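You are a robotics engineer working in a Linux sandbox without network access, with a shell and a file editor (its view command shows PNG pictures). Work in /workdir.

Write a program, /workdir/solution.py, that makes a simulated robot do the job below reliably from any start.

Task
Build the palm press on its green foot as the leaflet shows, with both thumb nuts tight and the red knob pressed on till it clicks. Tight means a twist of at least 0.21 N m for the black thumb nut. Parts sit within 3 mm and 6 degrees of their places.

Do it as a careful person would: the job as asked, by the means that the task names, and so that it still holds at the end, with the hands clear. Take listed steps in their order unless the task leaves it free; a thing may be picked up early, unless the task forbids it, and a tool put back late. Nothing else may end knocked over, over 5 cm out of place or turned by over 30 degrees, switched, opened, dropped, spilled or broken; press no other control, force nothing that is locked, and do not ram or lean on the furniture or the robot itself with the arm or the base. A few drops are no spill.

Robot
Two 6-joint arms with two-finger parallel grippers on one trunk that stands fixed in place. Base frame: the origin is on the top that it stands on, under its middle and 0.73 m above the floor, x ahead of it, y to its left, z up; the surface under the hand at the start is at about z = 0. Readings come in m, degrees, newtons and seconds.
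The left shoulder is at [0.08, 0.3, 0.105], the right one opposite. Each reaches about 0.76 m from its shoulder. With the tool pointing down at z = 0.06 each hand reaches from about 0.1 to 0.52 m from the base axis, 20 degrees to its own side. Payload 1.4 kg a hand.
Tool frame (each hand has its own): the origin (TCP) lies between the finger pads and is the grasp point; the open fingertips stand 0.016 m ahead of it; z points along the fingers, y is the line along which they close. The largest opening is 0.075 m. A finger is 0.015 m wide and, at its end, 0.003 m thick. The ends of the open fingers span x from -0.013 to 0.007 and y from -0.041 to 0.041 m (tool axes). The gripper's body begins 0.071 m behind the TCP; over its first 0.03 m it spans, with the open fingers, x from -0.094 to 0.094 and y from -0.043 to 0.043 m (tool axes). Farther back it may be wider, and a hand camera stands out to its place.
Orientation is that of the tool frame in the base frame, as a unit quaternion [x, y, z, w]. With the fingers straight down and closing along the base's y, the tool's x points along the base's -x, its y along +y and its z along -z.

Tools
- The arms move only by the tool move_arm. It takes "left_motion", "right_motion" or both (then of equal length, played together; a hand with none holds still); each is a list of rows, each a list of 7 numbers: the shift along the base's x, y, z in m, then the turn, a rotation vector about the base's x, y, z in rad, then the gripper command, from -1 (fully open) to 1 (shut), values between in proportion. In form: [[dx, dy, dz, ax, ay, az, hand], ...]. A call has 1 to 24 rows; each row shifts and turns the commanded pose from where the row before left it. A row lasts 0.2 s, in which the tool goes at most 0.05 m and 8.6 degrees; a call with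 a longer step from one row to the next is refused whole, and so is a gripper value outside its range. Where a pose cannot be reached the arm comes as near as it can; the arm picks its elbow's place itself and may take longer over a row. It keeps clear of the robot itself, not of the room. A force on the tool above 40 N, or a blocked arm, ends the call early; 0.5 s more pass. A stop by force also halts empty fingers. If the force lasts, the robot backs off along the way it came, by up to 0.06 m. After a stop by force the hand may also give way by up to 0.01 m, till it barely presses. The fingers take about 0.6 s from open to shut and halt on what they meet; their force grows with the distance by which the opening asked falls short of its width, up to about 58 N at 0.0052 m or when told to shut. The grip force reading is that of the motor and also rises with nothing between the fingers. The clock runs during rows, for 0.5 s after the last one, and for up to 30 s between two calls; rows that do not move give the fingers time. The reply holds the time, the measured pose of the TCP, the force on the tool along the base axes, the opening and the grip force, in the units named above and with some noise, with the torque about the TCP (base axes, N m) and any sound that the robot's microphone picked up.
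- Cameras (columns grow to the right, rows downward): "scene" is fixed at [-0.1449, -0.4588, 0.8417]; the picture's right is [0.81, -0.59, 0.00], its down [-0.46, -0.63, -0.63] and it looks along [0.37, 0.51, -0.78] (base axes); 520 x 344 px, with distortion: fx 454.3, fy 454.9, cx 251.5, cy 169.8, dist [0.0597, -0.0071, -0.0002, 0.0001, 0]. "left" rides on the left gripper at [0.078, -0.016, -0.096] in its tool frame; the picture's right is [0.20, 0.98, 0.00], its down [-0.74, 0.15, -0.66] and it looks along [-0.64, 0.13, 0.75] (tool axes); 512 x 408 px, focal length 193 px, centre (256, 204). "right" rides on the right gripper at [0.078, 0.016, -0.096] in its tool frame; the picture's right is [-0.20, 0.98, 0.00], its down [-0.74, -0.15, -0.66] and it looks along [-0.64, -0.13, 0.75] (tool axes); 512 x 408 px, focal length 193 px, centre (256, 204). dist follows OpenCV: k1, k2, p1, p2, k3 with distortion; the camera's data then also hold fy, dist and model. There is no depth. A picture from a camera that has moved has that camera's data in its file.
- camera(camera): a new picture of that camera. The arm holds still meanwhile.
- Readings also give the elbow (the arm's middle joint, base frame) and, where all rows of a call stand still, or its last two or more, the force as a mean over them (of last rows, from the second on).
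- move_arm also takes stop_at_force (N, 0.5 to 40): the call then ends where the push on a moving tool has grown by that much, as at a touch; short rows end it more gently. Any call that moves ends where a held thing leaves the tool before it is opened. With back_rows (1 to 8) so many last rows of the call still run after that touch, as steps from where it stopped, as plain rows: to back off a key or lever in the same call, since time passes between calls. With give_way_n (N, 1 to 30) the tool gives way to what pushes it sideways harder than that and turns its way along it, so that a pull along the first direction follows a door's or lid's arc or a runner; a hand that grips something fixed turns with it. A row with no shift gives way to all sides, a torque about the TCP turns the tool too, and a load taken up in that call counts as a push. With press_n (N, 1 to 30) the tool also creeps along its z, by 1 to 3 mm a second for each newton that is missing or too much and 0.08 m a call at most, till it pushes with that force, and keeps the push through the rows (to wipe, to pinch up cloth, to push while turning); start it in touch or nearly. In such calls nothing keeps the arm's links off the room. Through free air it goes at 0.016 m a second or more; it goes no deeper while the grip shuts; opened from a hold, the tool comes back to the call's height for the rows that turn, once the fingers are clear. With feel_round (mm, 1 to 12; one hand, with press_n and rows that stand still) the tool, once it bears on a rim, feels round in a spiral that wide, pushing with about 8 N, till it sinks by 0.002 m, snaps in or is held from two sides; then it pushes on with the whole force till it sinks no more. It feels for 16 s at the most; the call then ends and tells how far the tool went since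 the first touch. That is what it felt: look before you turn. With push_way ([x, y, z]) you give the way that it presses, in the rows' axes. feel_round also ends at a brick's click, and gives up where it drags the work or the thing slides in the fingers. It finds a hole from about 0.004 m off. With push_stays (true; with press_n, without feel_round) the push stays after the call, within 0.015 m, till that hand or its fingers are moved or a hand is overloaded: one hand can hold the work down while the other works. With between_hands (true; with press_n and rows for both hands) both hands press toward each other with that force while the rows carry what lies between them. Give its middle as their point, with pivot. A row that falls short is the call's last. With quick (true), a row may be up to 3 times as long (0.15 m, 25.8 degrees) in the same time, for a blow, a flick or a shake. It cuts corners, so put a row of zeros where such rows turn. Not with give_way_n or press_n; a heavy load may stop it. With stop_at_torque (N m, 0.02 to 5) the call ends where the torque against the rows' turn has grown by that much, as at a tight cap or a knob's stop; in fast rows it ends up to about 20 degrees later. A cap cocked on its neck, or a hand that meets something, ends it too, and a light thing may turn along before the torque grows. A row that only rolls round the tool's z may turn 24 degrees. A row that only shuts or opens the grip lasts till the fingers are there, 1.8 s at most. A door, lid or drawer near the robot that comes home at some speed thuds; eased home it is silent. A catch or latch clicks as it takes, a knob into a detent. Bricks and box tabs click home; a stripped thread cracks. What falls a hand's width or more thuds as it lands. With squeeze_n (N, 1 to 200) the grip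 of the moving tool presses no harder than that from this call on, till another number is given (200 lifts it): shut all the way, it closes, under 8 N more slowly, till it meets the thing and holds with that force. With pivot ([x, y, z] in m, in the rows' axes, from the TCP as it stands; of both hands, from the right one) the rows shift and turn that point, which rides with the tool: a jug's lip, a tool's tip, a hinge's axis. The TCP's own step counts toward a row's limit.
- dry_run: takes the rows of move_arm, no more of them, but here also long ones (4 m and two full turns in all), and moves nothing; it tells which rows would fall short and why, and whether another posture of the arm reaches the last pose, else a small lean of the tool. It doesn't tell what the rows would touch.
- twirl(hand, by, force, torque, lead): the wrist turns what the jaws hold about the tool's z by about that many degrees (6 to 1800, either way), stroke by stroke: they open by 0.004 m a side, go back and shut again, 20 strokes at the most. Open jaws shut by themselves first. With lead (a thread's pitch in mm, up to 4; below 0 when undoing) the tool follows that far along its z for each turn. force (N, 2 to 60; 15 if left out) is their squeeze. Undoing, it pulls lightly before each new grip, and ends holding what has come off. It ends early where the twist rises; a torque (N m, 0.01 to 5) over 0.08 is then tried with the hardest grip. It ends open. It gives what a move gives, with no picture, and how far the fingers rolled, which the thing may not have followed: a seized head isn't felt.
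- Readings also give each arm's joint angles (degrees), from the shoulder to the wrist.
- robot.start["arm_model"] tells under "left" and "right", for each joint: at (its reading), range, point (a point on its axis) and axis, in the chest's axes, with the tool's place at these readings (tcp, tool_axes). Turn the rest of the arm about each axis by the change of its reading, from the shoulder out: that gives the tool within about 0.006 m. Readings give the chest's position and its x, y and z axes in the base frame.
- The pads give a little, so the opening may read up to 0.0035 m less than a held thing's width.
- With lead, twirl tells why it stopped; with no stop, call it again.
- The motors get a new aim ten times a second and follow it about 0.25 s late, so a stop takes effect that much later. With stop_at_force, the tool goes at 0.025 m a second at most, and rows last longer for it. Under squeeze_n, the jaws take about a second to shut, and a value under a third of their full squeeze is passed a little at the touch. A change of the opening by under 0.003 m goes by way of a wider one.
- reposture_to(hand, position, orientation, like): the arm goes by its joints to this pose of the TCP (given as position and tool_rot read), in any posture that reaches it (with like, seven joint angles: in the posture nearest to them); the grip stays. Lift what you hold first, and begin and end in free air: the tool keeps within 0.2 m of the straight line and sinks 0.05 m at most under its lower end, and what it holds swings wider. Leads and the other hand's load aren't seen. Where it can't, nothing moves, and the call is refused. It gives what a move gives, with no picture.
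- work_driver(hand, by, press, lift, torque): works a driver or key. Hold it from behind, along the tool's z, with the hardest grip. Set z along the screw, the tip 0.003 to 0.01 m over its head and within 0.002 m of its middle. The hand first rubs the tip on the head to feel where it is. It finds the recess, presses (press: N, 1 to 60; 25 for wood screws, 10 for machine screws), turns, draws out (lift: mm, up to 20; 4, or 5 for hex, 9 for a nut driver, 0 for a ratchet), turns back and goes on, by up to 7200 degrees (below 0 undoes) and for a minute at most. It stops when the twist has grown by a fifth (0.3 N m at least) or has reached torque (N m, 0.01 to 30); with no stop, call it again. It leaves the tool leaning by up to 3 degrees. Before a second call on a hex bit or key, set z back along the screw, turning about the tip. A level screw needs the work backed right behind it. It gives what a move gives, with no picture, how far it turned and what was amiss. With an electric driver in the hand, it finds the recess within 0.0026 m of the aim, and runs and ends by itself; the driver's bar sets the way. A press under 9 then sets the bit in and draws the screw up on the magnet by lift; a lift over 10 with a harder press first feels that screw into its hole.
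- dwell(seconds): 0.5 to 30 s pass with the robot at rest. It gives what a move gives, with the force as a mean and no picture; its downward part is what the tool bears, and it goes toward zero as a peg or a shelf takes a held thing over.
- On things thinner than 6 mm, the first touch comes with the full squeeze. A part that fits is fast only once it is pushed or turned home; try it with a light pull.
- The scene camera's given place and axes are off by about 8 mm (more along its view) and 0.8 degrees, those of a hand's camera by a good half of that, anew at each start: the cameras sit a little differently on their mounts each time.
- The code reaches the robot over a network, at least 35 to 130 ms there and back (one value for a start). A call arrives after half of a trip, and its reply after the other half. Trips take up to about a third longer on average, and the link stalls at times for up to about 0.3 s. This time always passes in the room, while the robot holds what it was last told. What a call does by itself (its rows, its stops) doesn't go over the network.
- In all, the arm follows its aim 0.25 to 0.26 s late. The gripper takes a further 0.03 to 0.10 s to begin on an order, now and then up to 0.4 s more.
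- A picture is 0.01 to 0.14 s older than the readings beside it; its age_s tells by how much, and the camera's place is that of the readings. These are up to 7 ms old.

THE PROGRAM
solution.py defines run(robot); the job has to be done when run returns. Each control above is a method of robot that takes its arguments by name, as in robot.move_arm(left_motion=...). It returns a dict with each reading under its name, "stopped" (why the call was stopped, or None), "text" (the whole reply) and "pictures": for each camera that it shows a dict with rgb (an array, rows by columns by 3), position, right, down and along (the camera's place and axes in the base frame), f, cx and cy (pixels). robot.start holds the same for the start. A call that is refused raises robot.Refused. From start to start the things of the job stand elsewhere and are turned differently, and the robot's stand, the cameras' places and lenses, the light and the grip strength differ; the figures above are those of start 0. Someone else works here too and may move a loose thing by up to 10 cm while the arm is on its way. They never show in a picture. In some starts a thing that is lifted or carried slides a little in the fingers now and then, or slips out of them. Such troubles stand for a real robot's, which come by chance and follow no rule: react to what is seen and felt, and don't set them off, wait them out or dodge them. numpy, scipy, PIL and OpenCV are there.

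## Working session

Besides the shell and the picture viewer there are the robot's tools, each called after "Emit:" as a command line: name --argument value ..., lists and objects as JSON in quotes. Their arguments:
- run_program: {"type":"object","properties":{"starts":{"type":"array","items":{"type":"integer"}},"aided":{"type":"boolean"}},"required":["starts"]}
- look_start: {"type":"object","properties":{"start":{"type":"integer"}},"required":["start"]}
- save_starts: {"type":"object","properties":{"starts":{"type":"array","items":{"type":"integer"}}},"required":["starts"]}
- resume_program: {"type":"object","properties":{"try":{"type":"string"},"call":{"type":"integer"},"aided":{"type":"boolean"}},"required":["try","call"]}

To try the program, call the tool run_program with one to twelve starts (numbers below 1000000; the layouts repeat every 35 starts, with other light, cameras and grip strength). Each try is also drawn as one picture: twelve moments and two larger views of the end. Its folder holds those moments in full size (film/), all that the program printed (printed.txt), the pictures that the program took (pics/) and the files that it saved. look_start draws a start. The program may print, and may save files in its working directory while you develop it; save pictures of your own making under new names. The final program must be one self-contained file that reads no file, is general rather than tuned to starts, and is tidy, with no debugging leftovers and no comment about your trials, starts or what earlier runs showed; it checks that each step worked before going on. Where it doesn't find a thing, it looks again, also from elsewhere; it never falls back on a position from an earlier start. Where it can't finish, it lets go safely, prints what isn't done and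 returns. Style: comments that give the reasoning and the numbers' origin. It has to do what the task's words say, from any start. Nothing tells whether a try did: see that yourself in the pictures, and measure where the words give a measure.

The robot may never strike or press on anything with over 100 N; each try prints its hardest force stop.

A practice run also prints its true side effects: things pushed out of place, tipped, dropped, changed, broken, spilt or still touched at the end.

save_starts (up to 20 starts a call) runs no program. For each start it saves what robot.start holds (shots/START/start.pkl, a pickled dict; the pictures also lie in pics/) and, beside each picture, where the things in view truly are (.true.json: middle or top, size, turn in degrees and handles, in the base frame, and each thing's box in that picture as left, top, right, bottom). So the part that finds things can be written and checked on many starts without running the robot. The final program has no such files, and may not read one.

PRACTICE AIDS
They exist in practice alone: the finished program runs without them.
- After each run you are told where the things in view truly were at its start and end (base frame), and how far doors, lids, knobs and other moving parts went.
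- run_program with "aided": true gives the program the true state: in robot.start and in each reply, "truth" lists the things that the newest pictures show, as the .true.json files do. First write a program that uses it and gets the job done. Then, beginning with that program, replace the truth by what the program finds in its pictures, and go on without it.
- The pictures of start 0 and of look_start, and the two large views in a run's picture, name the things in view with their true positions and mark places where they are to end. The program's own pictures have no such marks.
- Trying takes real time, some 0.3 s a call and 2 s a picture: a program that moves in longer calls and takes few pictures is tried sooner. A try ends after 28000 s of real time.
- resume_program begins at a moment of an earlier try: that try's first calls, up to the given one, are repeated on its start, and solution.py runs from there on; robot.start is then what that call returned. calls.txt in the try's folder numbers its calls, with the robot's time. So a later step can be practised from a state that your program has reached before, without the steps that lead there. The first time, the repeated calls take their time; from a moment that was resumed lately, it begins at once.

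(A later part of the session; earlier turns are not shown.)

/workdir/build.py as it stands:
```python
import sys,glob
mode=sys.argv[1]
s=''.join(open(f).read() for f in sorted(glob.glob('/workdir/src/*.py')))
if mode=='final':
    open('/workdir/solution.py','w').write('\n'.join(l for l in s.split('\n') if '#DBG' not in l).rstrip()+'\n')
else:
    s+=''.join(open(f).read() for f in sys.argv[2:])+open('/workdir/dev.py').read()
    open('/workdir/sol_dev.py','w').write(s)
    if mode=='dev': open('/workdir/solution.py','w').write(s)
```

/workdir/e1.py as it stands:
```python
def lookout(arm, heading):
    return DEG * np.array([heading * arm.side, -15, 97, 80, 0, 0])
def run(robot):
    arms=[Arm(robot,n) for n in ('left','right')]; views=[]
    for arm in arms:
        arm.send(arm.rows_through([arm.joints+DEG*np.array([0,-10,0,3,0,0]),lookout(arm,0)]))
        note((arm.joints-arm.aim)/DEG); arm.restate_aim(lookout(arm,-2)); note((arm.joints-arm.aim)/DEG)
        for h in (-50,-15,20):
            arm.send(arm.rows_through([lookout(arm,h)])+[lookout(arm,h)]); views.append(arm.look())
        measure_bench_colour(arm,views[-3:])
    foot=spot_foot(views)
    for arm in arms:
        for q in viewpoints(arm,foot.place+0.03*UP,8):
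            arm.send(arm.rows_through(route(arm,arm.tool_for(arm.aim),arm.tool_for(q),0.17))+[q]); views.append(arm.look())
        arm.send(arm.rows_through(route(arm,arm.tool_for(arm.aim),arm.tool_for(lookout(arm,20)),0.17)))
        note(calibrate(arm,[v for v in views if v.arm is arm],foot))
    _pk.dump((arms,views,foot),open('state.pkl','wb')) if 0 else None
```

```bash
cd /workdir && ls && wc -l src/*.py e1.py dev.py build.py && cat src/a_geometry.py src/b_shapes.py
```

```text
build.py
c1.py
c2.py
c3.py
c4.py
c5.py
c6.py
dev.py
e1.py
f1.py
kin.py
lay.py
lay2.py
lib0.py
mont.py
pics
runs
shots
sol_dev.py
solution.py
src
start0
t1.py
tmp
   83 src/a_geometry.py
  167 src/b_shapes.py
  174 src/c_arm.py
  181 src/d_vision.py
  177 src/e_calibration.py
   44 src/g_motion.py
   17 e1.py
   31 dev.py
    9 build.py
  883 total
"""Build the palm press: die, two sleeves, bridge, two thumb nuts, spring, ram, knob.

The fits are about half a millimetre wide, while the arms are soft, sticky and read
several degrees wrong. So each arm first calibrates itself by looking at the foot, the
parts are found in those same pictures, and every part is measured again by the hand's
camera before it is gripped and before it is put in.

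Units are m, rad, N and s. A pose is a 4 x 4 matrix. "The room" is the base frame, pinned
to the foot where that was first seen.
"""
import itertools

import cv2
import numpy as np
from scipy.spatial.transform import Rotation

MM = 1e-3
DEG = np.pi / 180
UP = np.array([0.0, 0.0, 1.0])


class Failed(Exception):
    """A step did not work out; the text says what was seen or felt."""


# ---------------------------------------------------------------- geometry

def turn(vector):
    """The rotation matrix of a rotation vector."""
    return cv2.Rodrigues(np.array(vector, float))[0]


def turn_of(matrix):
    """The rotation vector of a rotation matrix or a pose."""
    return Rotation.from_matrix(matrix[:3, :3]).as_rotvec()


def pose(place=(0, 0, 0), axes=None):
    result = np.eye(4)
    result[:3, 3] = place
    if axes is not None:
        result[:3, :3] = axes
    return result


def inverse(frame):
    return pose(-frame[:3, 3] @ frame[:3, :3], frame[:3, :3].T)


def carry(frame, points):
    """Points given in a frame, as seen from outside it."""
    return np.asarray(points) @ frame[:3, :3].T + frame[:3, 3]


def step(six):
    """The pose of a shift and a rotation vector."""
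    return pose(six[:3], turn(six[3:]))


def step_between(first, second):
    """The six numbers for which first @ step(six) is second."""
    change = inverse(first) @ second
    return np.r_[change[:3, 3], turn_of(change)]


def raised(frame, height):
    return pose(height * UP) @ frame


def blend(first, second, share):
    return first @ step(share * step_between(first, second))


def norm(vector):
    return np.linalg.norm(vector, axis=-1)


def hand_axes(heading, tilt, lean=0.0):
    """Fingers down, swung forward by tilt toward the heading, and sideways by lean."""
    return (turn(heading * UP) @ turn([lean, 0, 0]) @ turn([0, -tilt, 0])
            @ np.diag([-1.0, 1.0, -1.0]))


# ---------------------------------------------------------------- shapes

def line_points(start, end, count):
    """Points along a line, each with the line's direction."""
    start, end = np.array(start, float), np.array(end, float)
    shares = np.arange(1, count + 1)[:, None] / (count + 1)
    return np.c_[start + shares * (end - start),
                 np.tile((end - start) / norm(end - start), (count, 1))]


def circle_points(x, y, z, radius):
    """Points round a level circle, about 2.5 mm apart, each with its tangent."""
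    angle = np.linspace(0, 2 * np.pi, max(12, int(radius / 0.4 / MM)), endpoint=False)
    cos, sin = np.cos(angle), np.sin(angle)
    return np.c_[x + radius * cos, y + radius * sin, z + 0 * cos, -sin, cos, 0 * cos]


def slab(starts, ways, low, high):
    """Where rays enter and leave the space between two values of one coordinate."""
    one, other = (low - starts) / ways, (high - starts) / ways
    return np.minimum(one, other), np.maximum(one, other)


def outside_distance(*beyond):
    """Signed distance from a solid, given how far points lie beyond each pair of faces."""
    beyond = np.stack(beyond, -1)
    return norm(np.maximum(beyond, 0)) + np.minimum(beyond.max(-1), 0)


SKIN = 0.15 * MM  # solids shrink by this in sight tests, so as not to hide their own edges


class Round:
    """An upright cylinder, given in mm, with a bore that shows as a circle on its top."""

    def __init__(self, radius, low, high, bore=0, x=0, y=0):
        self.radius, self.low, self.high, self.bore, self.x, self.y = (
            MM * np.array([radius, low, high, bore, x, y]))

    def edges(self, eye):
        x, y, radius = self.x, self.y, self.radius
        found = [circle_points(x, y, z, radius) for z in (self.low, self.high)]
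        if self.bore:
            found.append(circle_points(x, y, self.high, self.bore))
        facing = np.arctan2(eye[1] - y, eye[0] - x)
        aside = np.arccos(radius / max(np.hypot(eye[0] - x, eye[1] - y), radius))
        count = max(2, int((self.high - self.low) / (3.5 * MM)))
        for angle in (facing - aside, facing + aside):
            at = x + radius * np.cos(angle), y + radius * np.sin(angle)
            found.append(line_points((*at, self.low), (*at, self.high), count))
        return np.vstack(found)

    def hides(self, points, eye):
        ways = eye - points + 1e-12
        enter, leave = slab(points[:, 2], ways[:, 2], self.low + SKIN, self.high - SKIN)
        off, ways = points[:, :2] - (self.x, self.y), ways[:, :2]
        a, b = (ways * ways).sum(1), (off * ways).sum(1)
        c = (off * off).sum(1) - (self.radius - SKIN) ** 2
        root = np.sqrt(np.maximum(b * b - a * c, 0))
        enter, leave = np.maximum(enter, (-b - root) / a), np.minimum(leave, (root - b) / a)
        return np.minimum(leave, 1) > np.maximum(enter, 0)

    def distance(self, points):
        x, y, z = points.T
        return outside_distance(np.hypot(x - self.x, y - self.y) - self.radius,
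                                np.maximum(z - self.high, self.low - z))


class Block:
    """An upright box about the z axis, given in mm by its half sizes and two heights."""

    def __init__(self, half_x, half_y, low, high):
        self.half_x, self.half_y, self.low, self.high = MM * np.array([half_x, half_y, low, high])

    def edges(self, _eye):
        corners = np.array([(1, 1), (-1, 1), (-1, -1), (1, -1)]) * (self.half_x, self.half_y)
        found = []
        for one, other in zip(corners, np.roll(corners, 1, 0)):
            count = int(norm(one - other) / (4 * MM))
            found += [line_points((*one, z), (*other, z), count) for z in (self.low, self.high)]
            found.append(line_points((*one, self.low), (*one, self.high), 3))
        return np.vstack(found)

    def hides(self, points, eye):
        enter, leave = slab(points, eye - points + 1e-12,
                            np.array([-self.half_x, -self.half_y, self.low]) + SKIN,
                            np.array([self.half_x, self.half_y, self.high]) - SKIN)
        return np.minimum(leave.min(1), 1) > np.maximum(enter.max(1), 0)

    def distance(self, points):
        x, y, z = points.T
        return outside_distance(abs(x) - self.half_x, abs(y) - self.half_y,
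                                np.maximum(z - self.high, self.low - z))


# The kit's dimensions, measured photogrammetrically. Each origin is the middle of the
# underside. Foot and bridge are long along their x.
SHAPES = {
    "foot": [Block(84.9, 44.9, 0.6, 17.9), Round(13.2, 17.8, 17.9)]
    + [Round(3.7, 17.9, 108.3, x=x) for x in (-50, 50)]
    + [Round(3.9, 108.3, 122.4, x=x) for x in (-50, 50)]
    + [Round(5.1, 17.9, 22.1, x=x, y=y) for x in (-74.1, 74.1) for y in (-33, 33)],
    "die": [Round(12.6, 0.4, 20.2, bore=10.3)],
    "sleeve": [Round(11, 0.4, 75, bore=4.5)],
    "bridge": [Block(67.9, 18, 0.4, 16), Round(8.8, 16, 24.2, bore=6.6)]
    + [Round(4.2, 15.9, 16, x=x) for x in (-50, 50)],
    "nut": [Round(14.7, 5.3, 14.8, bore=3.9), Round(8, 0.4, 5.3)],
    "spring": [Round(11.3, 0.4, 30, bore=9.5)],
    "ram": [Round(5.8, 0.4, 82.2), Round(14, 82.2, 89.6), Round(4.9, 89.6, 100.4)],
    "knob": [Round(11.2, 0.4, 16.3), Round(20.8, 16.3, 25.2)],
}


class Thing:
    """A piece of the kit and where it is believed to be (None while that is unknown)."""

    def __init__(self, kind, frame=None):
        self.kind, self.frame, self.solids = kind, frame, SHAPES[kind]
        self.height = max(solid.high for solid in self.solids)
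        self.fitted = False

    @property
    def place(self):
        return self.frame[:3, 3]

    def edges(self, eye):
        """Points on the edges and outlines as seen from the eye, and their tangents."""
        eye = carry(inverse(self.frame), eye)
        found = np.vstack([solid.edges(eye) for solid in self.solids])
        return carry(self.frame, found[:, :3]), found[:, 3:] @ self.frame[:3, :3].T

    def hides(self, points, eye):
        back = inverse(self.frame)
        points, eye = carry(back, points), carry(back, eye)
        return np.any([solid.hides(points, eye) for solid in self.solids], axis=0)

    def distance(self, points):
        points = carry(inverse(self.frame), points)
        return np.min([solid.distance(points) for solid in self.solids], axis=0)


# A finger is a blade. Its sections in mm, measured with the other hand's camera:
# tool z, least and greatest tool x, and thickness outward from the pad.
FINGER_SECTIONS = MM * np.array([(15.7, -6.3, 5.4, 3.0), (-12, -30, 6, 7.6), (-30, -46, 6, 15.2),
                                 (-44, -66, 6, 21), (-52, -92, 6, 24), (-71, -92, 6, 25)])
# Straight stretches of a finger's outline in its own camera: (x, from the pad, z) in mm.
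FINGER_OUTLINE = [((5.39, 0, 15.63), (5.39, 3.04, 15.63), 1),
                  ((5.39, 3.04, 15.63), (5.94, 7.62, -12.02), 10),
                  ((5.94, 7.62, -12.02), (6.03, 23.74, -50.69), 16),
                  ((-6.28, 0, 15.62), (-45.47, 1.78, -30.0), 14)]


def hand_pieces(opening):
    """Fingers, slide plate and motor as convex pieces, 2 x 2 x 2 corners in the tool frame."""
    pieces = []
    for side in (-1, 1):
        rings = [[[(x, side * (opening / 2 + y), z) for x in (least, most)] for y in (0, thick)]
                 for z, least, most, thick in FINGER_SECTIONS]
        pieces += [np.array(pair) for pair in zip(rings, rings[1:])]
    return pieces + [box_corners((-94, 6), (-43, 43), (-88, -71)),
                     box_corners((-73, -15), (-29, 29), (-195, -88))]


def box_corners(xs, ys, zs):
    return MM * np.array(list(itertools.product(xs, ys, zs)), float).reshape(2, 2, 2, 3)
```

```bash
cd /workdir && cat src/c_arm.py src/d_vision.py
```

```text
# ---------------------------------------------------------------- the arms

# Link lengths as robot.start["arm_model"] gives them. Joints here: yaw, shoulder, elbow,
# wrist pitch, wrist swing and roll, signed alike for both arms. The limits keep 3 degrees
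# from the stops.
UPPER_ARM, FOREARM, WRIST = 0.264, np.array([0.245, 0, 0.06]), 0.074
SHOULDER_AHEAD, WRIST_TO_TCP = 0.02, np.array([0.044, 0, 0.1662])
LOWEST = DEG * np.array([-145, -85, 5, -85, -85, -115])
HIGHEST = DEG * np.array([145, 115, 172, 85, 85, 115])
FINGERS_DOWN = hand_axes(0, 0)

# What lies between the readings and the truth, as 5 rows of 6: joint zero errors, the
# camera's error on its mount, the error of the arm's base, flex (rad per N m) and play.
# Typical values and spreads are from calibrating this type of arm on the foot.
USUAL_ERRORS = np.array([np.zeros(6), np.zeros(6), [0, 0, 0, 0, -1.2 * DEG, 0],
                         DEG * np.array([0, 0.045, 0.06, 0.27, 0.4, 0.15]),
                         DEG * np.array([0.18, 0.05, 0.03, 0.02, 0.05, 0.05])])
ERROR_SPREADS = np.array([DEG * np.array([3, 0.6, 0.6, 2, 2, 4]),
                          [6 * MM] * 3 + [0.4 * DEG] * 3,
                          [25 * MM, 25 * MM, 5 * MM, 0.3 * DEG, 0.5 * DEG, 0.3 * DEG],
                          DEG * np.array([0.001, 0.015, 0.03, 0.07, 0.1, 0.1]),
                          DEG * np.array([0.03, 0.02, 0.02, 0.02, 0.02, 0.02])])


def chain(base, joints):
    """The tool's pose, and a point on each joint's axis with that axis."""
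    links = [([0, 0, 0], 2, 0), ([SHOULDER_AHEAD, 0, 0], 1, 0), (UPPER_ARM * UP, 1, np.pi / 2),
             (FOREARM, 1, np.pi / 2), (-WRIST * UP, 0, 0), ([0, 0, 0], 2, 0)]
    place, axes, points, ways = base, np.eye(3), [], []
    for (link, axis, straight), angle in zip(links, joints):
        place = place + axes @ link
        points.append(place)
        ways.append(axes[:, axis])
        axes = axes @ turn(np.eye(3)[axis] * (angle - straight))
    axes = axes @ FINGERS_DOWN
    return pose(place + axes @ WRIST_TO_TCP, axes), np.array(points), np.array(ways)


def jacobian(base, joints):
    """Shift of the TCP and turn of the tool for each joint's turn."""
    tool, points, ways = chain(base, joints)
    return np.c_[np.cross(ways, tool[:3, 3] - points), ways].T


def unchain(base, tool):
    """The elbow-up joint angles for a pose; one too far away gets a straight elbow."""
    wrist = carry(tool, -WRIST_TO_TCP) - base
    yaw = np.arctan2(wrist[1], wrist[0])
    rest = turn(-yaw * UP) @ tool[:3, :3] @ FINGERS_DOWN
    pitch = np.arctan2(rest[0, 2], rest[2, 2])
    out = np.hypot(*wrist[:2]) - SHOULDER_AHEAD + WRIST * np.sin(pitch)
    up = wrist[2] + WRIST * np.cos(pitch)
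    fore = norm(FOREARM)
    cos = (out ** 2 + up ** 2 - UPPER_ARM ** 2 - fore ** 2) / (2 * UPPER_ARM * fore)
    bend = np.arccos(np.clip(cos, -1, 1))
    shoulder = np.arctan2(out, up) - np.arctan2(fore * np.sin(bend),
                                                UPPER_ARM + fore * np.cos(bend))
    elbow = bend + np.arctan2(FOREARM[2], FOREARM[0])
    return np.array([yaw, shoulder, elbow, pitch + np.pi - shoulder - elbow,
                     -np.arcsin(np.clip(rest[1, 2], -1, 1)), np.arctan2(rest[1, 0], rest[1, 1])])


def spare_angle(joints):
    """How far the joints are from their limits; the elbow is kept from going straight."""
    return min((joints - LOWEST).min(), (HIGHEST - joints).min(), joints[2] - 28 * DEG)


def weight_torques(base, joints):
    """The arm's own weight on each joint; the masses are rough, the fitted flex scales them."""
    tool, points, ways = chain(base, joints)
    masses = np.array([0, 1.5, 1.0, 0.47, 0.4, 0.7])
    middles = np.vstack([(points[:4] + points[1:5]) / 2,
                         points[4] + np.array([[0, 0, 0.02], [0.008, 0, 0.08]]) @ tool[:3, :3].T])
    moments = np.array([masses[i:] @ (middles[i:] - points[i]) for i in range(6)])
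    return 9.81 * (ways[:, 1] * moments[:, 0] - ways[:, 0] * moments[:, 1])


class Arm:
    """One arm: its readings, its calibration and the aim that its motors were last given."""

    def __init__(self, robot, name):
        self.robot, self.name = robot, name
        self.side = 1 if name == "left" else -1
        self.base = np.array([0.06, 0.3 * self.side, 0.105])
        self.errors = USUAL_ERRORS.copy()
        self.take_reading(robot.start)
        self.aim = self.joints
        self.grip = -1.0
        self.given_mount = inverse(chain(self.base, self.joints)[0]) @ camera_pose(
            robot.start["pictures"][name])

    def take_reading(self, reply):
        """Joint angles come in steps of 0.1 degree; the TCP's reading (0.1 mm) sharpens them."""
        self.reply = reply
        yaw, shoulder, _, elbow, pitch, swing, roll = reply[self.name + "_joint angles"]
        joints = DEG * np.array([-self.side * yaw, shoulder, elbow, pitch,
                                 self.side * (swing - 90), self.side * roll])
        miss = reply[self.name + "_position"] - chain(self.base, joints)[0][:3, 3]
        slopes = jacobian(self.base, joints)[:3]
        trust = (0.12 * MM / (0.04 * DEG)) ** 2
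        self.joints = joints + slopes.T @ np.linalg.solve(slopes @ slopes.T + trust * np.eye(3),
                                                          miss)
        self.opening = reply[self.name + "_gripper_width"]

    def posture(self):
        """All that the true pose depends on: joints, their load, and the side of their play."""
        return (self.joints, weight_torques(self.base, self.joints),
                np.tanh((self.aim - self.joints) / (0.23 * DEG)))

    def stand(self, errors):
        return pose(self.base) @ step(errors[2]) @ pose(-self.base)

    def tool_at(self, posture, errors):
        joints, load, side = posture
        true_joints = joints + errors[0] + errors[3] * load - errors[4] * side
        return self.stand(errors) @ chain(self.base, true_joints)[0]

    def mount(self, errors):
        return self.given_mount @ step(errors[1])

    @property
    def tool(self):
        """Where the tool truly is in the room."""
        return self.tool_at(self.posture(), self.errors)

    def tool_for(self, joints):
        """Where the tool truly is at these joint readings."""
        return self.tool_at((joints, weight_torques(self.base, joints), 0), self.errors)

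    def joints_for(self, tool):
        """The joint readings at which the tool truly has this pose."""
        joints = unchain(self.base, inverse(self.stand(self.errors)) @ tool)
        return joints - self.errors[0] - self.errors[3] * weight_torques(self.base, joints)

    def send(self, aims, **options):
        """Give the motors one aim per row."""
        for first in range(0, len(aims), 24):
            batch = [np.clip(aim, LOWEST - 2 * DEG, HIGHEST + 2 * DEG)
                     for aim in aims[first:first + 24]]
            tools = [chain(self.base, aim)[0] for aim in [self.aim] + batch]
            rows = [np.r_[after[:3, 3] - before[:3, 3], turn_of(after @ inverse(before)),
                          self.grip].tolist() for before, after in zip(tools, tools[1:])]
            self.take_reading(self.robot.move_arm(**{self.name + "_motion": rows}, **options))
            self.aim = batch[-1]
            if self.reply["stopped"]:
                note('STOPPED', self.reply["stopped"])  #DBG
                self.aim = self.joints
                raise Failed(f"the {self.name} arm stopped: {self.reply['stopped']}")

    def rows_through(self, corners, pace=1.0):
        """Aims from corner to corner in joint space, within a row's 50 mm and 8.6 degrees."""
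        aims = [self.aim]
        for corner in corners:
            start, change = aims[-1], corner - aims[-1]
            speeds = np.array([jacobian(self.base, start + share * change) @ change
                               for share in np.linspace(0, 1, 5)])
            need = max(norm(speeds[:, :3]).max() / 0.046, norm(speeds[:, 3:]).max() / (8 * DEG))
            count = int(need / pace) + 1
            aims += [start + change * (i + 1) / count for i in range(count)]
        return aims[1:]

    def restate_aim(self, joints):
        """Rows are relative; this absolute move makes the motors' aim known."""
        tool = chain(self.base, joints)[0]
        self.take_reading(self.robot.reposture_to(
            hand=self.name, position=tool[:3, 3].tolist(),
            orientation=Rotation.from_matrix(tool[:3, :3]).as_quat().tolist(),
            like=self.reply[self.name + "_joint angles"]))
        self.aim = joints

    def look(self):
        return View(self, self.robot.camera(camera=self.name)["pictures"][self.name])


# ---------------------------------------------------------------- pictures

def camera_pose(picture):
    axes = np.column_stack([picture["right"], picture["down"], picture["along"]])
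    return pose(picture["position"], Rotation.from_matrix(axes).as_matrix())


def sample(image, pixels, smoothing=cv2.INTER_LINEAR):
    """An image's values at a 2-d array of pixel positions; zero outside it."""
    return cv2.remap(image, pixels.astype(np.float32), None, smoothing)


def ramp(values, zero_at, one_at):
    return np.clip((values - zero_at) / (one_at - zero_at), 0, 1)


class View:
    """A picture from a hand's camera, with the camera's pose in the room."""

    def __init__(self, arm, picture):
        self.arm, self.posture, self.opening = arm, arm.posture(), arm.opening
        self.rgb = np.asarray(picture["rgb"])
        self.focus = picture["f"]
        self.centre = np.array([picture["cx"], picture["cy"]]) - 0.5  # counts pixel middles
        self.foot_fit = None
        self.follow_calibration()

    def follow_calibration(self):
        """Take the pose from the arm's calibration and blank out the hand itself."""
        mount = self.arm.mount(self.arm.errors)
        self.frame = self.arm.tool_at(self.posture, self.arm.errors) @ mount
        hand = self.outline_mask(hand_pieces(self.opening), mount)
        self.clear = 1 - cv2.dilate(hand, np.ones((7, 7), np.uint8))
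        self.clear[:3] = self.clear[-3:] = self.clear[:, :3] = self.clear[:, -3:] = 0

    @property
    def eye(self):
        return self.frame[:3, 3]

    def project(self, points, camera=None):
        """Pixel positions; what lies behind the camera lands far outside the picture."""
        seen = carry(inverse(self.frame if camera is None else camera), points)
        depth = seen[..., 2:]
        pixels = self.centre + self.focus * seen[..., :2] / np.maximum(depth, 0.01)
        return np.where(depth > 0.01, pixels, -1e4)

    def shows(self, points):
        return sample(self.clear, self.project(points)[None], cv2.INTER_NEAREST)[0] > 0

    def outline_mask(self, pieces, camera=None):
        """The pixels covered by some convex pieces, each given by its points."""
        mask = np.zeros(self.rgb.shape[:2], np.uint8)
        for points in pieces:
            pixels = self.project(points.reshape(-1, 3), camera)
            pixels = pixels[pixels[:, 0] > -1e4]
            if len(pixels):
                cv2.fillConvexPoly(mask, cv2.convexHull(np.rint(pixels).astype(np.int32)), 1)
        return mask

    def smooth(self, blur=0.6):
        return cv2.GaussianBlur(self.rgb.astype(np.float32), (0, 0), blur)

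    def tones(self):
        """Brightness, redness and blueness against the bench top, as logarithms.

        Ratios to the bench cancel the camera's colour cast; the last two also ignore shadows.
        """
        red, green, blue = cv2.split(np.log((self.smooth(0.8) + 4) / (self.arm.bench_colour + 4)))
        return green, red - green, blue - green

    def colour(self, name):
        """How much each pixel has the named colour, from 0 to 1."""
        return COLOURS[name](*self.tones()).astype(np.float32)


COLOURS = {
    "green": lambda light, red, blue: ramp(red, -0.2, -0.36),
}


def normals_of(view, camera, points, tangents):
    """Pixel positions of edge points and the unit normals of their edges in the picture."""
    pixels = view.project(points, camera)
    along = view.project(points + 0.1 * MM * tangents, camera) - pixels
    return pixels, along[:, ::-1] * (1, -1) / (norm(along)[:, None] + 1e-12)


def find_edges(image, pixels, normals, reach):
    """Offset along each normal to the clearest colour step within reach, and its size."""
    offsets = np.arange(-reach - 1, reach + 1.01, 0.5)
    across = pixels[:, None] + offsets[:, None] * normals[:, None]
    along = normals[:, None, ::-1] * (1, -1)
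    profile = np.atleast_3d(sum(sample(image, across + k * along, cv2.INTER_CUBIC)
                                for k in (-1, 0, 1)) / 3)
    steps = norm(profile[:, 2:] - profile[:, :-2])
    before, here, after, offsets = steps[:, :-2], steps[:, 1:-1], steps[:, 2:], offsets[2:-2]
    peaks = here * ((here >= before) & (here > after))
    best = np.argmax(peaks * np.exp(-(offsets / reach) ** 2), axis=1)
    at = np.arange(len(pixels)), best
    bend = np.minimum(before[at] - 2 * here[at] + after[at], -1e-6)
    return offsets[best] + np.clip(0.25 * (before[at] - after[at]) / bend, -0.5, 0.5), peaks[at]


def visible_edges(view, thing, others=()):
    """The thing's edge points and tangents that nothing hides in this view."""
    points, tangents = thing.edges(view.eye)
    seen = view.shows(points)
    for other in (thing, *others):
        if seen.any():
            seen[seen] = ~other.hides(points[seen], view.eye)
    return points[seen], tangents[seen]


def edge_equations(view, image, camera, points, tangents, reach):
    """Normal equations for the camera step that lays the points onto the picture's edges.

    Also returns each point's weight: near 1 on a clear edge that is already met, else near 0.
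    """
    if len(points) == 0:
        return np.zeros((6, 6)), np.zeros(6), np.zeros(0)
    pixels, normals = normals_of(view, camera, points, tangents)
    offsets, sizes = find_edges(image, pixels, normals, reach)
    # Grain makes steps of up to about 3 grey levels.
    support = sizes ** 2 / (sizes ** 2 + 6 ** 2) / (1 + (offsets / (0.3 * reach)) ** 2) ** 2
    # Edges under 2.5 pixels apart blur into one another.
    apart = pixels[:, None] - pixels
    ahead = abs(np.einsum("ijk,ik->ij", apart, normals))
    beside = abs(np.einsum("ijk,ik->ij", apart, normals[:, ::-1] * (1, -1)))
    crowded = ((ahead > 0.6) & (ahead < 2.5) & (beside < 1.5)).any(1)
    # Neighbouring points err together, so each counts as good to 0.3 of the reach only.
    weights = support * np.where(crowded, 0.1, 1) / (0.3 * reach) ** 2
    seen = carry(inverse(camera), points)
    slopes = np.c_[normals, -(normals * seen[:, :2]).sum(1) / seen[:, 2]]
    slopes *= view.focus / seen[:, 2:]
    slopes = np.c_[-slopes, np.cross(slopes, seen)]
    return slopes.T @ (slopes * weights[:, None]), slopes.T @ (weights * offsets), support


def fit_camera(view, image, edges, start, spreads, reaches):
    """Move a camera from its start pose, held there by the spreads, till the edges match.

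    Returns the pose, the information that the picture alone gives, and the points' weights.
    """
    camera, hold = start, np.diag(1 / np.square(spreads))
    for reach in reaches:
        information, pull, support = edge_equations(view, image, camera, *edges, reach)
        camera = camera @ step(np.linalg.solve(information + hold,
                                               pull + hold @ step_between(camera, start)))
    return camera, information, support


def best_shift(evidence, mask, reach):
    """The shift in pixels that lays a mask over the most evidence, which is signed."""
    padded = np.pad(evidence.astype(np.float32), reach)
    scores = cv2.matchTemplate(padded, mask.astype(np.float32), cv2.TM_CCORR)
    return np.array(cv2.minMaxLoc(scores)[3]) - reach


class Plan:
    """A top-down grid over the bench; rows run along x, columns along y."""

    def __init__(self, least, most, cell):
        self.least, self.cell = np.array(least), cell
        self.places = np.stack(np.meshgrid(*(np.arange(a, b, cell) for a, b in zip(least, most)),
                                           indexing="ij"), -1)

    def pixels(self, view, height):
        return view.project(np.dstack([self.places, np.full(self.places.shape[:2], height)]))

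    def offsets(self, reach):
        """The x and y of the cells of a square kernel."""
        count = int(np.ceil(reach / self.cell))
        return self.cell * np.mgrid[-count:count + 1, -count:count + 1]


def mean_under(image, kernel):
    kernel = kernel.astype(np.float32)
    return cv2.filter2D(image.astype(np.float32), -1, kernel / kernel.sum(),
                        borderType=cv2.BORDER_CONSTANT)
```

```bash
cd /workdir && cat src/e_calibration.py src/g_motion.py e1.py dev.py build.py
```

```text
# ---------------------------------------------------------------- calibration

def measure_bench_colour(arm, views):
    """Most of what lies just before the robot is bare bench, so the median is its colour."""
    plan, colours = Plan((0.1, -0.4), (0.4, 0.4), 5 * MM), []
    for view in views:
        pixels = plan.pixels(view, 0)
        colours.append(sample(view.rgb, pixels)[sample(view.clear, pixels) > 0])
    arm.bench_colour = np.median(np.vstack(colours), axis=0).astype(np.float32)


def fit_fingers(arm, views):
    """Find the camera on its mount from the outline of the open fingers.

    The fingers are dark and keep still while the background changes, so a bright
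    percentile over the views shows them against a plain ground.
    """
    view = views[0]
    image = np.percentile([each.rgb for each in views], 75, axis=0).astype(np.float32)
    image = cv2.GaussianBlur(image, (0, 0), 0.6)
    grey = image.mean(2).astype(np.uint8)
    dark = grey < cv2.threshold(grey, 0, 1, cv2.THRESH_OTSU)[0]
    edges = np.vstack([line_points(*(MM * np.array([start, end]) + (0, view.opening / 2, 0))
                                   * (1, side, 1), count)
                       for start, end, count in FINGER_OUTLINE for side in (-1, 1)])
    fits = []
    for nearer in (-8 * MM, 0, 8 * MM):
        start = arm.given_mount @ pose(nearer * UP)
        mask = view.outline_mask(hand_pieces(view.opening), start)
        shift = best_shift(dark - 0.5, mask, 45)
        # The middle of a finger is about 0.1 m from the lens.
        start = start @ pose([*(-shift * 0.1 / view.focus), 0])
        fits.append(fit_camera(view, image, (edges[:, :3], edges[:, 3:]), start, ERROR_SPREADS[1],
                               (16, 12, 9, 6, 4, 3, 2, 2)))
    mount, information, support = max(fits, key=lambda fit: fit[2].mean())
    note('fingers', arm.name, support.mean(), step_between(arm.given_mount, mount) / ([MM] * 3 + [DEG] * 3))  #DBG
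    arm.finger_fit = mount, information
    arm.errors[1] = step_between(arm.given_mount, mount)


def spot_foot(views):
    """The foot, to within the uncalibrated arms' 3 cm: the one green plate of its size."""
    plan, best, found = Plan((0.0, -0.65), (0.55, 0.65), 4 * MM), 0.55, None
    plate, (x, y) = SHAPES["foot"][0], plan.offsets(0.125)
    for view in views:
        green = sample(view.colour("green") * view.clear, plan.pixels(view, plate.high))
        for heading in DEG * np.arange(0, 180, 10):
            cos, sin = np.cos(heading), np.sin(heading)
            beyond = np.maximum(abs(x * cos + y * sin) - plate.half_x,
                                abs(y * cos - x * sin) - plate.half_y)
            scores = (mean_under(green, beyond < 0)
                      - mean_under(green, (beyond > 10 * MM) & (beyond < 25 * MM)))
            scores[plan.places[..., 0] > 0.42] = 0  # farther out stands the leaflet's drawing
            if scores.max() > best:
                best, place = scores.max(), plan.places.reshape(-1, 2)[scores.argmax()]
                found = Thing("foot", pose([*place, 0], turn(heading * UP)))
    note('foot', best, found and found.frame[:2])  #DBG
    return found


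def match_foot_roughly(view, foot):
    """Bring a view that may be 30 pixels off to within one or two, by the green outline."""
    green = view.colour("green")
    plate = Thing("foot", foot.frame)
    plate.solids = plate.solids[:1]
    shift = best_shift((green - 0.5) * view.clear,
                       view.outline_mask([plate.edges(view.eye)[0]]), 40)
    middle = view.project(foot.place) - view.centre
    expected, seen = np.r_[middle, view.focus], np.r_[middle + shift, view.focus]
    view.frame = view.frame @ pose(axes=turn(np.cross(seen / norm(seen),
                                                      expected / norm(expected))))
    points, tangents = visible_edges(view, plate)
    inside = cv2.erode(view.outline_mask([plate.edges(view.eye)[0]]), np.ones((5, 5), np.uint8))
    if len(points):
        rim = sample(inside, view.project(points)[None], cv2.INTER_NEAREST)[0] == 0
        view.frame = fit_camera(view, 100 * green, (points[rim], tangents[rim]), view.frame,
                                [10 * MM] * 3 + [4 * DEG] * 3, (16, 12, 9, 6, 4))[0]


def match_foot(view, foot, others=()):
    """Measure the camera's pose against the foot's edges; keep it if enough of them match."""
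    camera, information, support = fit_camera(
        view, view.smooth(), visible_edges(view, foot, others), view.frame,
        [5 * MM] * 3 + [2 * DEG] * 3, (4, 3, 3, 2, 2, 2))
    good = support.sum() > max(40, 0.3 * len(support))
    view.foot_fit = (camera, information) if good else None
    view.dbg = round(support.sum()), len(support)  #DBG


def whitener(information, floor):
    """Turns a pose's error into standard deviations, allowing for a floor of other errors."""
    spread = np.linalg.inv(information + np.eye(6)) + np.diag(np.square(floor))
    return np.linalg.cholesky(np.linalg.inv(spread)).T


def fit_errors(arm, views):
    """Fit the arm's errors to its views of the foot and of its own fingers.

    Returns how many views agree with the result.
    """
    views = [view for view in views if view.foot_fit]
    # The error model leaves about 0.3 mm and 0.08 degrees unexplained.
    scales = [whitener(view.foot_fit[1], [0.3 * MM] * 3 + [0.08 * DEG] * 3) for view in views]
    finger_scale = whitener(arm.finger_fit[1], [0.2 * MM] * 3 + [0.1 * DEG] * 3)

    def misses(scores):
        errors = USUAL_ERRORS + ERROR_SPREADS * scores.reshape(5, 6)
        mount = arm.mount(errors)
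        return np.array([finger_scale @ step_between(arm.finger_fit[0], mount)] + [
            scale @ step_between(view.foot_fit[0], arm.tool_at(view.posture, errors) @ mount)
            for view, scale in zip(views, scales)])

    scores = ((arm.errors - USUAL_ERRORS) / ERROR_SPREADS).ravel()
    for _ in range(3):
        miss = misses(scores)
        slopes = np.array([(misses(scores + 0.01 * unit) - miss).ravel() / 0.01
                           for unit in np.eye(30)]).T
        weights = np.ones(len(miss))
        for _ in range(8):  # reweighting drops a view that has locked onto the wrong edges
            weighted = slopes.T * np.repeat(weights, 6)
            change = -np.linalg.solve(weighted @ slopes + np.eye(30),
                                      weighted @ miss.ravel() + scores)
            left = np.square(miss + (slopes @ change).reshape(-1, 6)).sum(1)
            weights = 1 / (1 + (left / max(15, 2 * np.median(left))) ** 2)
        scores = scores + change
    arm.errors = USUAL_ERRORS + ERROR_SPREADS * scores.reshape(5, 6)
    note('errors', arm.name, left.round(0), [v.dbg for v in views], 'prior', (scores ** 2).sum())  #DBG
    return int((left[1:] < 25).sum())


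def calibrate(arm, views, foot):
    """Calibrate an arm from its views; returns how many of them bear the result out."""
    measure_bench_colour(arm, views)
    fit_fingers(arm, views)
    for rough in (True, False, False):
        for view in views:
            view.follow_calibration()
            if rough:
                match_foot_roughly(view, foot)
            match_foot(view, foot)
        agreeing = fit_errors(arm, views)
    for view in views:
        view.follow_calibration()
    return agreeing


def viewpoints(arm, target, count, avoid=(), lowest=0.175):
    """Joint angles, as unlike as can be, from which the camera has the target in full view.

    The hand stays above everything on the bench and short of the leaflets.
    """
    bearing = np.arctan2(*(target - arm.base)[1::-1])
    options = []
    for roll, tilt, lean, height, column in itertools.product(
            DEG * np.arange(-90, 91, 30), DEG * np.array([5, 15, 25, 40]),
            DEG * np.array([-20, 0, 20]), (lowest, lowest + 0.05), (-0.45, 0, 0.45)):
        axes = hand_axes(bearing, tilt, lean) @ turn(roll * UP)
        camera = pose(height * UP, axes) @ arm.given_mount
        # The fingers fill the picture from just above its middle down; aim above them.
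        ray = camera[:3, :3] @ [column, -0.6, 1]
        if ray[2] > -0.6 * norm(ray):
            continue
        spot = camera[:3, 3] + ray * (target[2] - camera[2, 3]) / ray[2]
        tool = pose(target - spot + height * UP, axes)
        joints = arm.joints_for(tool)
        front = carry(tool, np.vstack(hand_pieces(0.075)).reshape(-1, 3))[:, 0].max()
        if (spare_angle(joints) > 0 and front < max(target[0] + 0.06, 0.44) and tool[0, 3] > 0.14
                and arm.side * tool[1, 3] > -0.14):
            options.append(joints)
    chosen = list(avoid) or options[:1]
    while options and len(chosen) < len(avoid) + count:
        # Roll spans three times the range of the other joints, so it is scaled down.
        gaps = norm((np.array(options)[:, None] - chosen) * (1, 1, 1, 1, 1, 0.4)).min(1)
        chosen.append(options.pop(int(gaps.argmax())))
    return sorted(chosen[len(avoid):], key=lambda joints: joints[5])


# ---------------------------------------------------------------- moving about

def reachable_near(arm, tool):
    """Joints for the tool's place; where the wrist or the reach run out, it swings outward."""
    across = np.cross(tool[:3, 3] - arm.base, UP)
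    for swing in DEG * np.arange(0, 60, 2):
        joints = arm.joints_for(pose(tool[:3, 3],
                                     turn(across / norm(across) * swing) @ tool[:3, :3]))
        if joints[3] <= HIGHEST[3] and joints[2] >= 28 * DEG:
            break
    return np.clip(joints, LOWEST, HIGHEST)


def straight(arm, start, end, spacing=0.02):
    """Joint angles along a straight line between two poses."""
    change = step_between(start, end)
    count = int(max(norm(change[:3]) / spacing, norm(change[3:]) / (7 * DEG))) + 1
    return [reachable_near(arm, blend(start, end, (i + 1) / count)) for i in range(count)]


def route(arm, start, end, height):
    """Joint angles that lead up to a height, round the arm's base, and down to the end.

    The hand turns about the vertical, so that what it carries stays upright, and it turns
    the way round that the roll joint allows.
    """
    tops = [raised(tool, max(0, height - tool[2, 3])) for tool in (start, end)]
    offsets = np.array([top[:3, 3] - arm.base for top in tops])
    polar = np.c_[norm(offsets[:, :2]), np.arctan2(offsets[:, 1], offsets[:, 0]), offsets[:, 2]]
    by_joints = (reachable_near(arm, tops[1]) - reachable_near(arm, tops[0]))[[0, 5]].sum()
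    spin = np.arctan2(end[1, 1], end[0, 1]) - np.arctan2(start[1, 1], start[0, 1])
    spin += 2 * np.pi * np.round((by_joints - spin) / (2 * np.pi))
    rest = turn_of(start[:3, :3].T @ turn(-spin * UP) @ end[:3, :3])
    count = int(max(norm(offsets[1] - offsets[0]) / 0.035,
                    np.hypot(spin, norm(rest)) / (7 * DEG))) + 1
    path = straight(arm, start, tops[0], 0.035)
    for share in np.arange(1, count + 1) / count:
        out, bearing, up = polar[0] + share * (polar[1] - polar[0])
        path.append(reachable_near(arm, pose(
            arm.base + (out * np.cos(bearing), out * np.sin(bearing), up),
            turn(share * spin * UP) @ start[:3, :3] @ turn(share * rest))))
    return path + straight(arm, tops[1], end)


def lookout(arm, heading):
    return DEG * np.array([heading * arm.side, -15, 97, 80, 0, 0])
def run(robot):
    arms=[Arm(robot,n) for n in ('left','right')]; views=[]
    for arm in arms:
        arm.send(arm.rows_through([arm.joints+DEG*np.array([0,-10,0,3,0,0]),lookout(arm,0)]))
        note((arm.joints-arm.aim)/DEG); arm.restate_aim(lookout(arm,-2)); note((arm.joints-arm.aim)/DEG)
        for h in (-50,-15,20):
            arm.send(arm.rows_through([lookout(arm,h)])+[lookout(arm,h)]); views.append(arm.look())
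        measure_bench_colour(arm,views[-3:])
    foot=spot_foot(views)
    for arm in arms:
        for q in viewpoints(arm,foot.place+0.03*UP,8):
            arm.send(arm.rows_through(route(arm,arm.tool_for(arm.aim),arm.tool_for(q),0.17))+[q]); views.append(arm.look())
        arm.send(arm.rows_through(route(arm,arm.tool_for(arm.aim),arm.tool_for(lookout(arm,20)),0.17)))
        note(calibrate(arm,[v for v in views if v.arm is arm],foot))
    _pk.dump((arms,views,foot),open('state.pkl','wb')) if 0 else None


# ======== development wrapper
import pickle as _pk, time as _time, os as _os, traceback as _tb
np.set_printoptions(precision=3, suppress=True, linewidth=200)
_LOG = []; _T0 = _time.time(); _NOTES = [None]; _TRUTH = {}; _CLOCK = [0]
def note(*a):
    s = '[%d %.0fs] ' % (len(_LOG) - 1, _CLOCK[0]) + ' '.join('%.3f' % x if isinstance(x, (float, np.floating)) else str(x).replace('\n', '') for x in a)
    if _NOTES[0]: _NOTES[0].write(s + '\n'); _NOTES[0].flush()
    else: print(s)
class _Rec:
    def __init__(s, r): s._r = r; s.start = r.start; s.Refused = r.Refused; _LOG.append(('start', {}, r.start)); s.truth = r.start.get('truth')
    def __reduce__(s): return (str, ('robot',))
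    def __getattr__(s, n):
        def f(**k):
            try: r = getattr(s._r, n)(**k)
            except s.Refused as e:
                _LOG.append((n, k, str(e))); note('REFUSED', n, e); raise
            _LOG.append((n, k, r)); _CLOCK[0] = r.get('clock', _CLOCK[0]); s.truth = r.get('truth')
            extra = {a: b for a, b in r.items() if b and not a.startswith(('left', 'right', 'chest')) and a not in ('text', 'clock', 'pictures', 'truth', 'taken')}
            if extra: note('REPLY', n, extra)
            return r
        return f
_run = run
def run(robot):
    _NOTES[0] = open('notes.txt', 'w')
    try: _run(_Rec(robot))
    except BaseException:
        note(_tb.format_exc().replace('\n', ' | ')); print(_tb.format_exc()[-500:])
    finally:
        note('END real', _time.time() - _T0, 'cpu', _time.process_time()); _pk.dump(_LOG, open('log.pkl', 'wb'))
import sys,glob
mode=sys.argv[1]
s=''.join(open(f).read() for f in sorted(glob.glob('/workdir/src/*.py')))
if mode=='final':
    open('/workdir/solution.py','w').write('\n'.join(l for l in s.split('\n') if '#DBG' not in l).rstrip()+'\n')
else:
    s+=''.join(open(f).read() for f in sys.argv[2:])+open('/workdir/dev.py').read()
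    open('/workdir/sol_dev.py','w').write(s)
    if mode=='dev': open('/workdir/solution.py','w').write(s)
```

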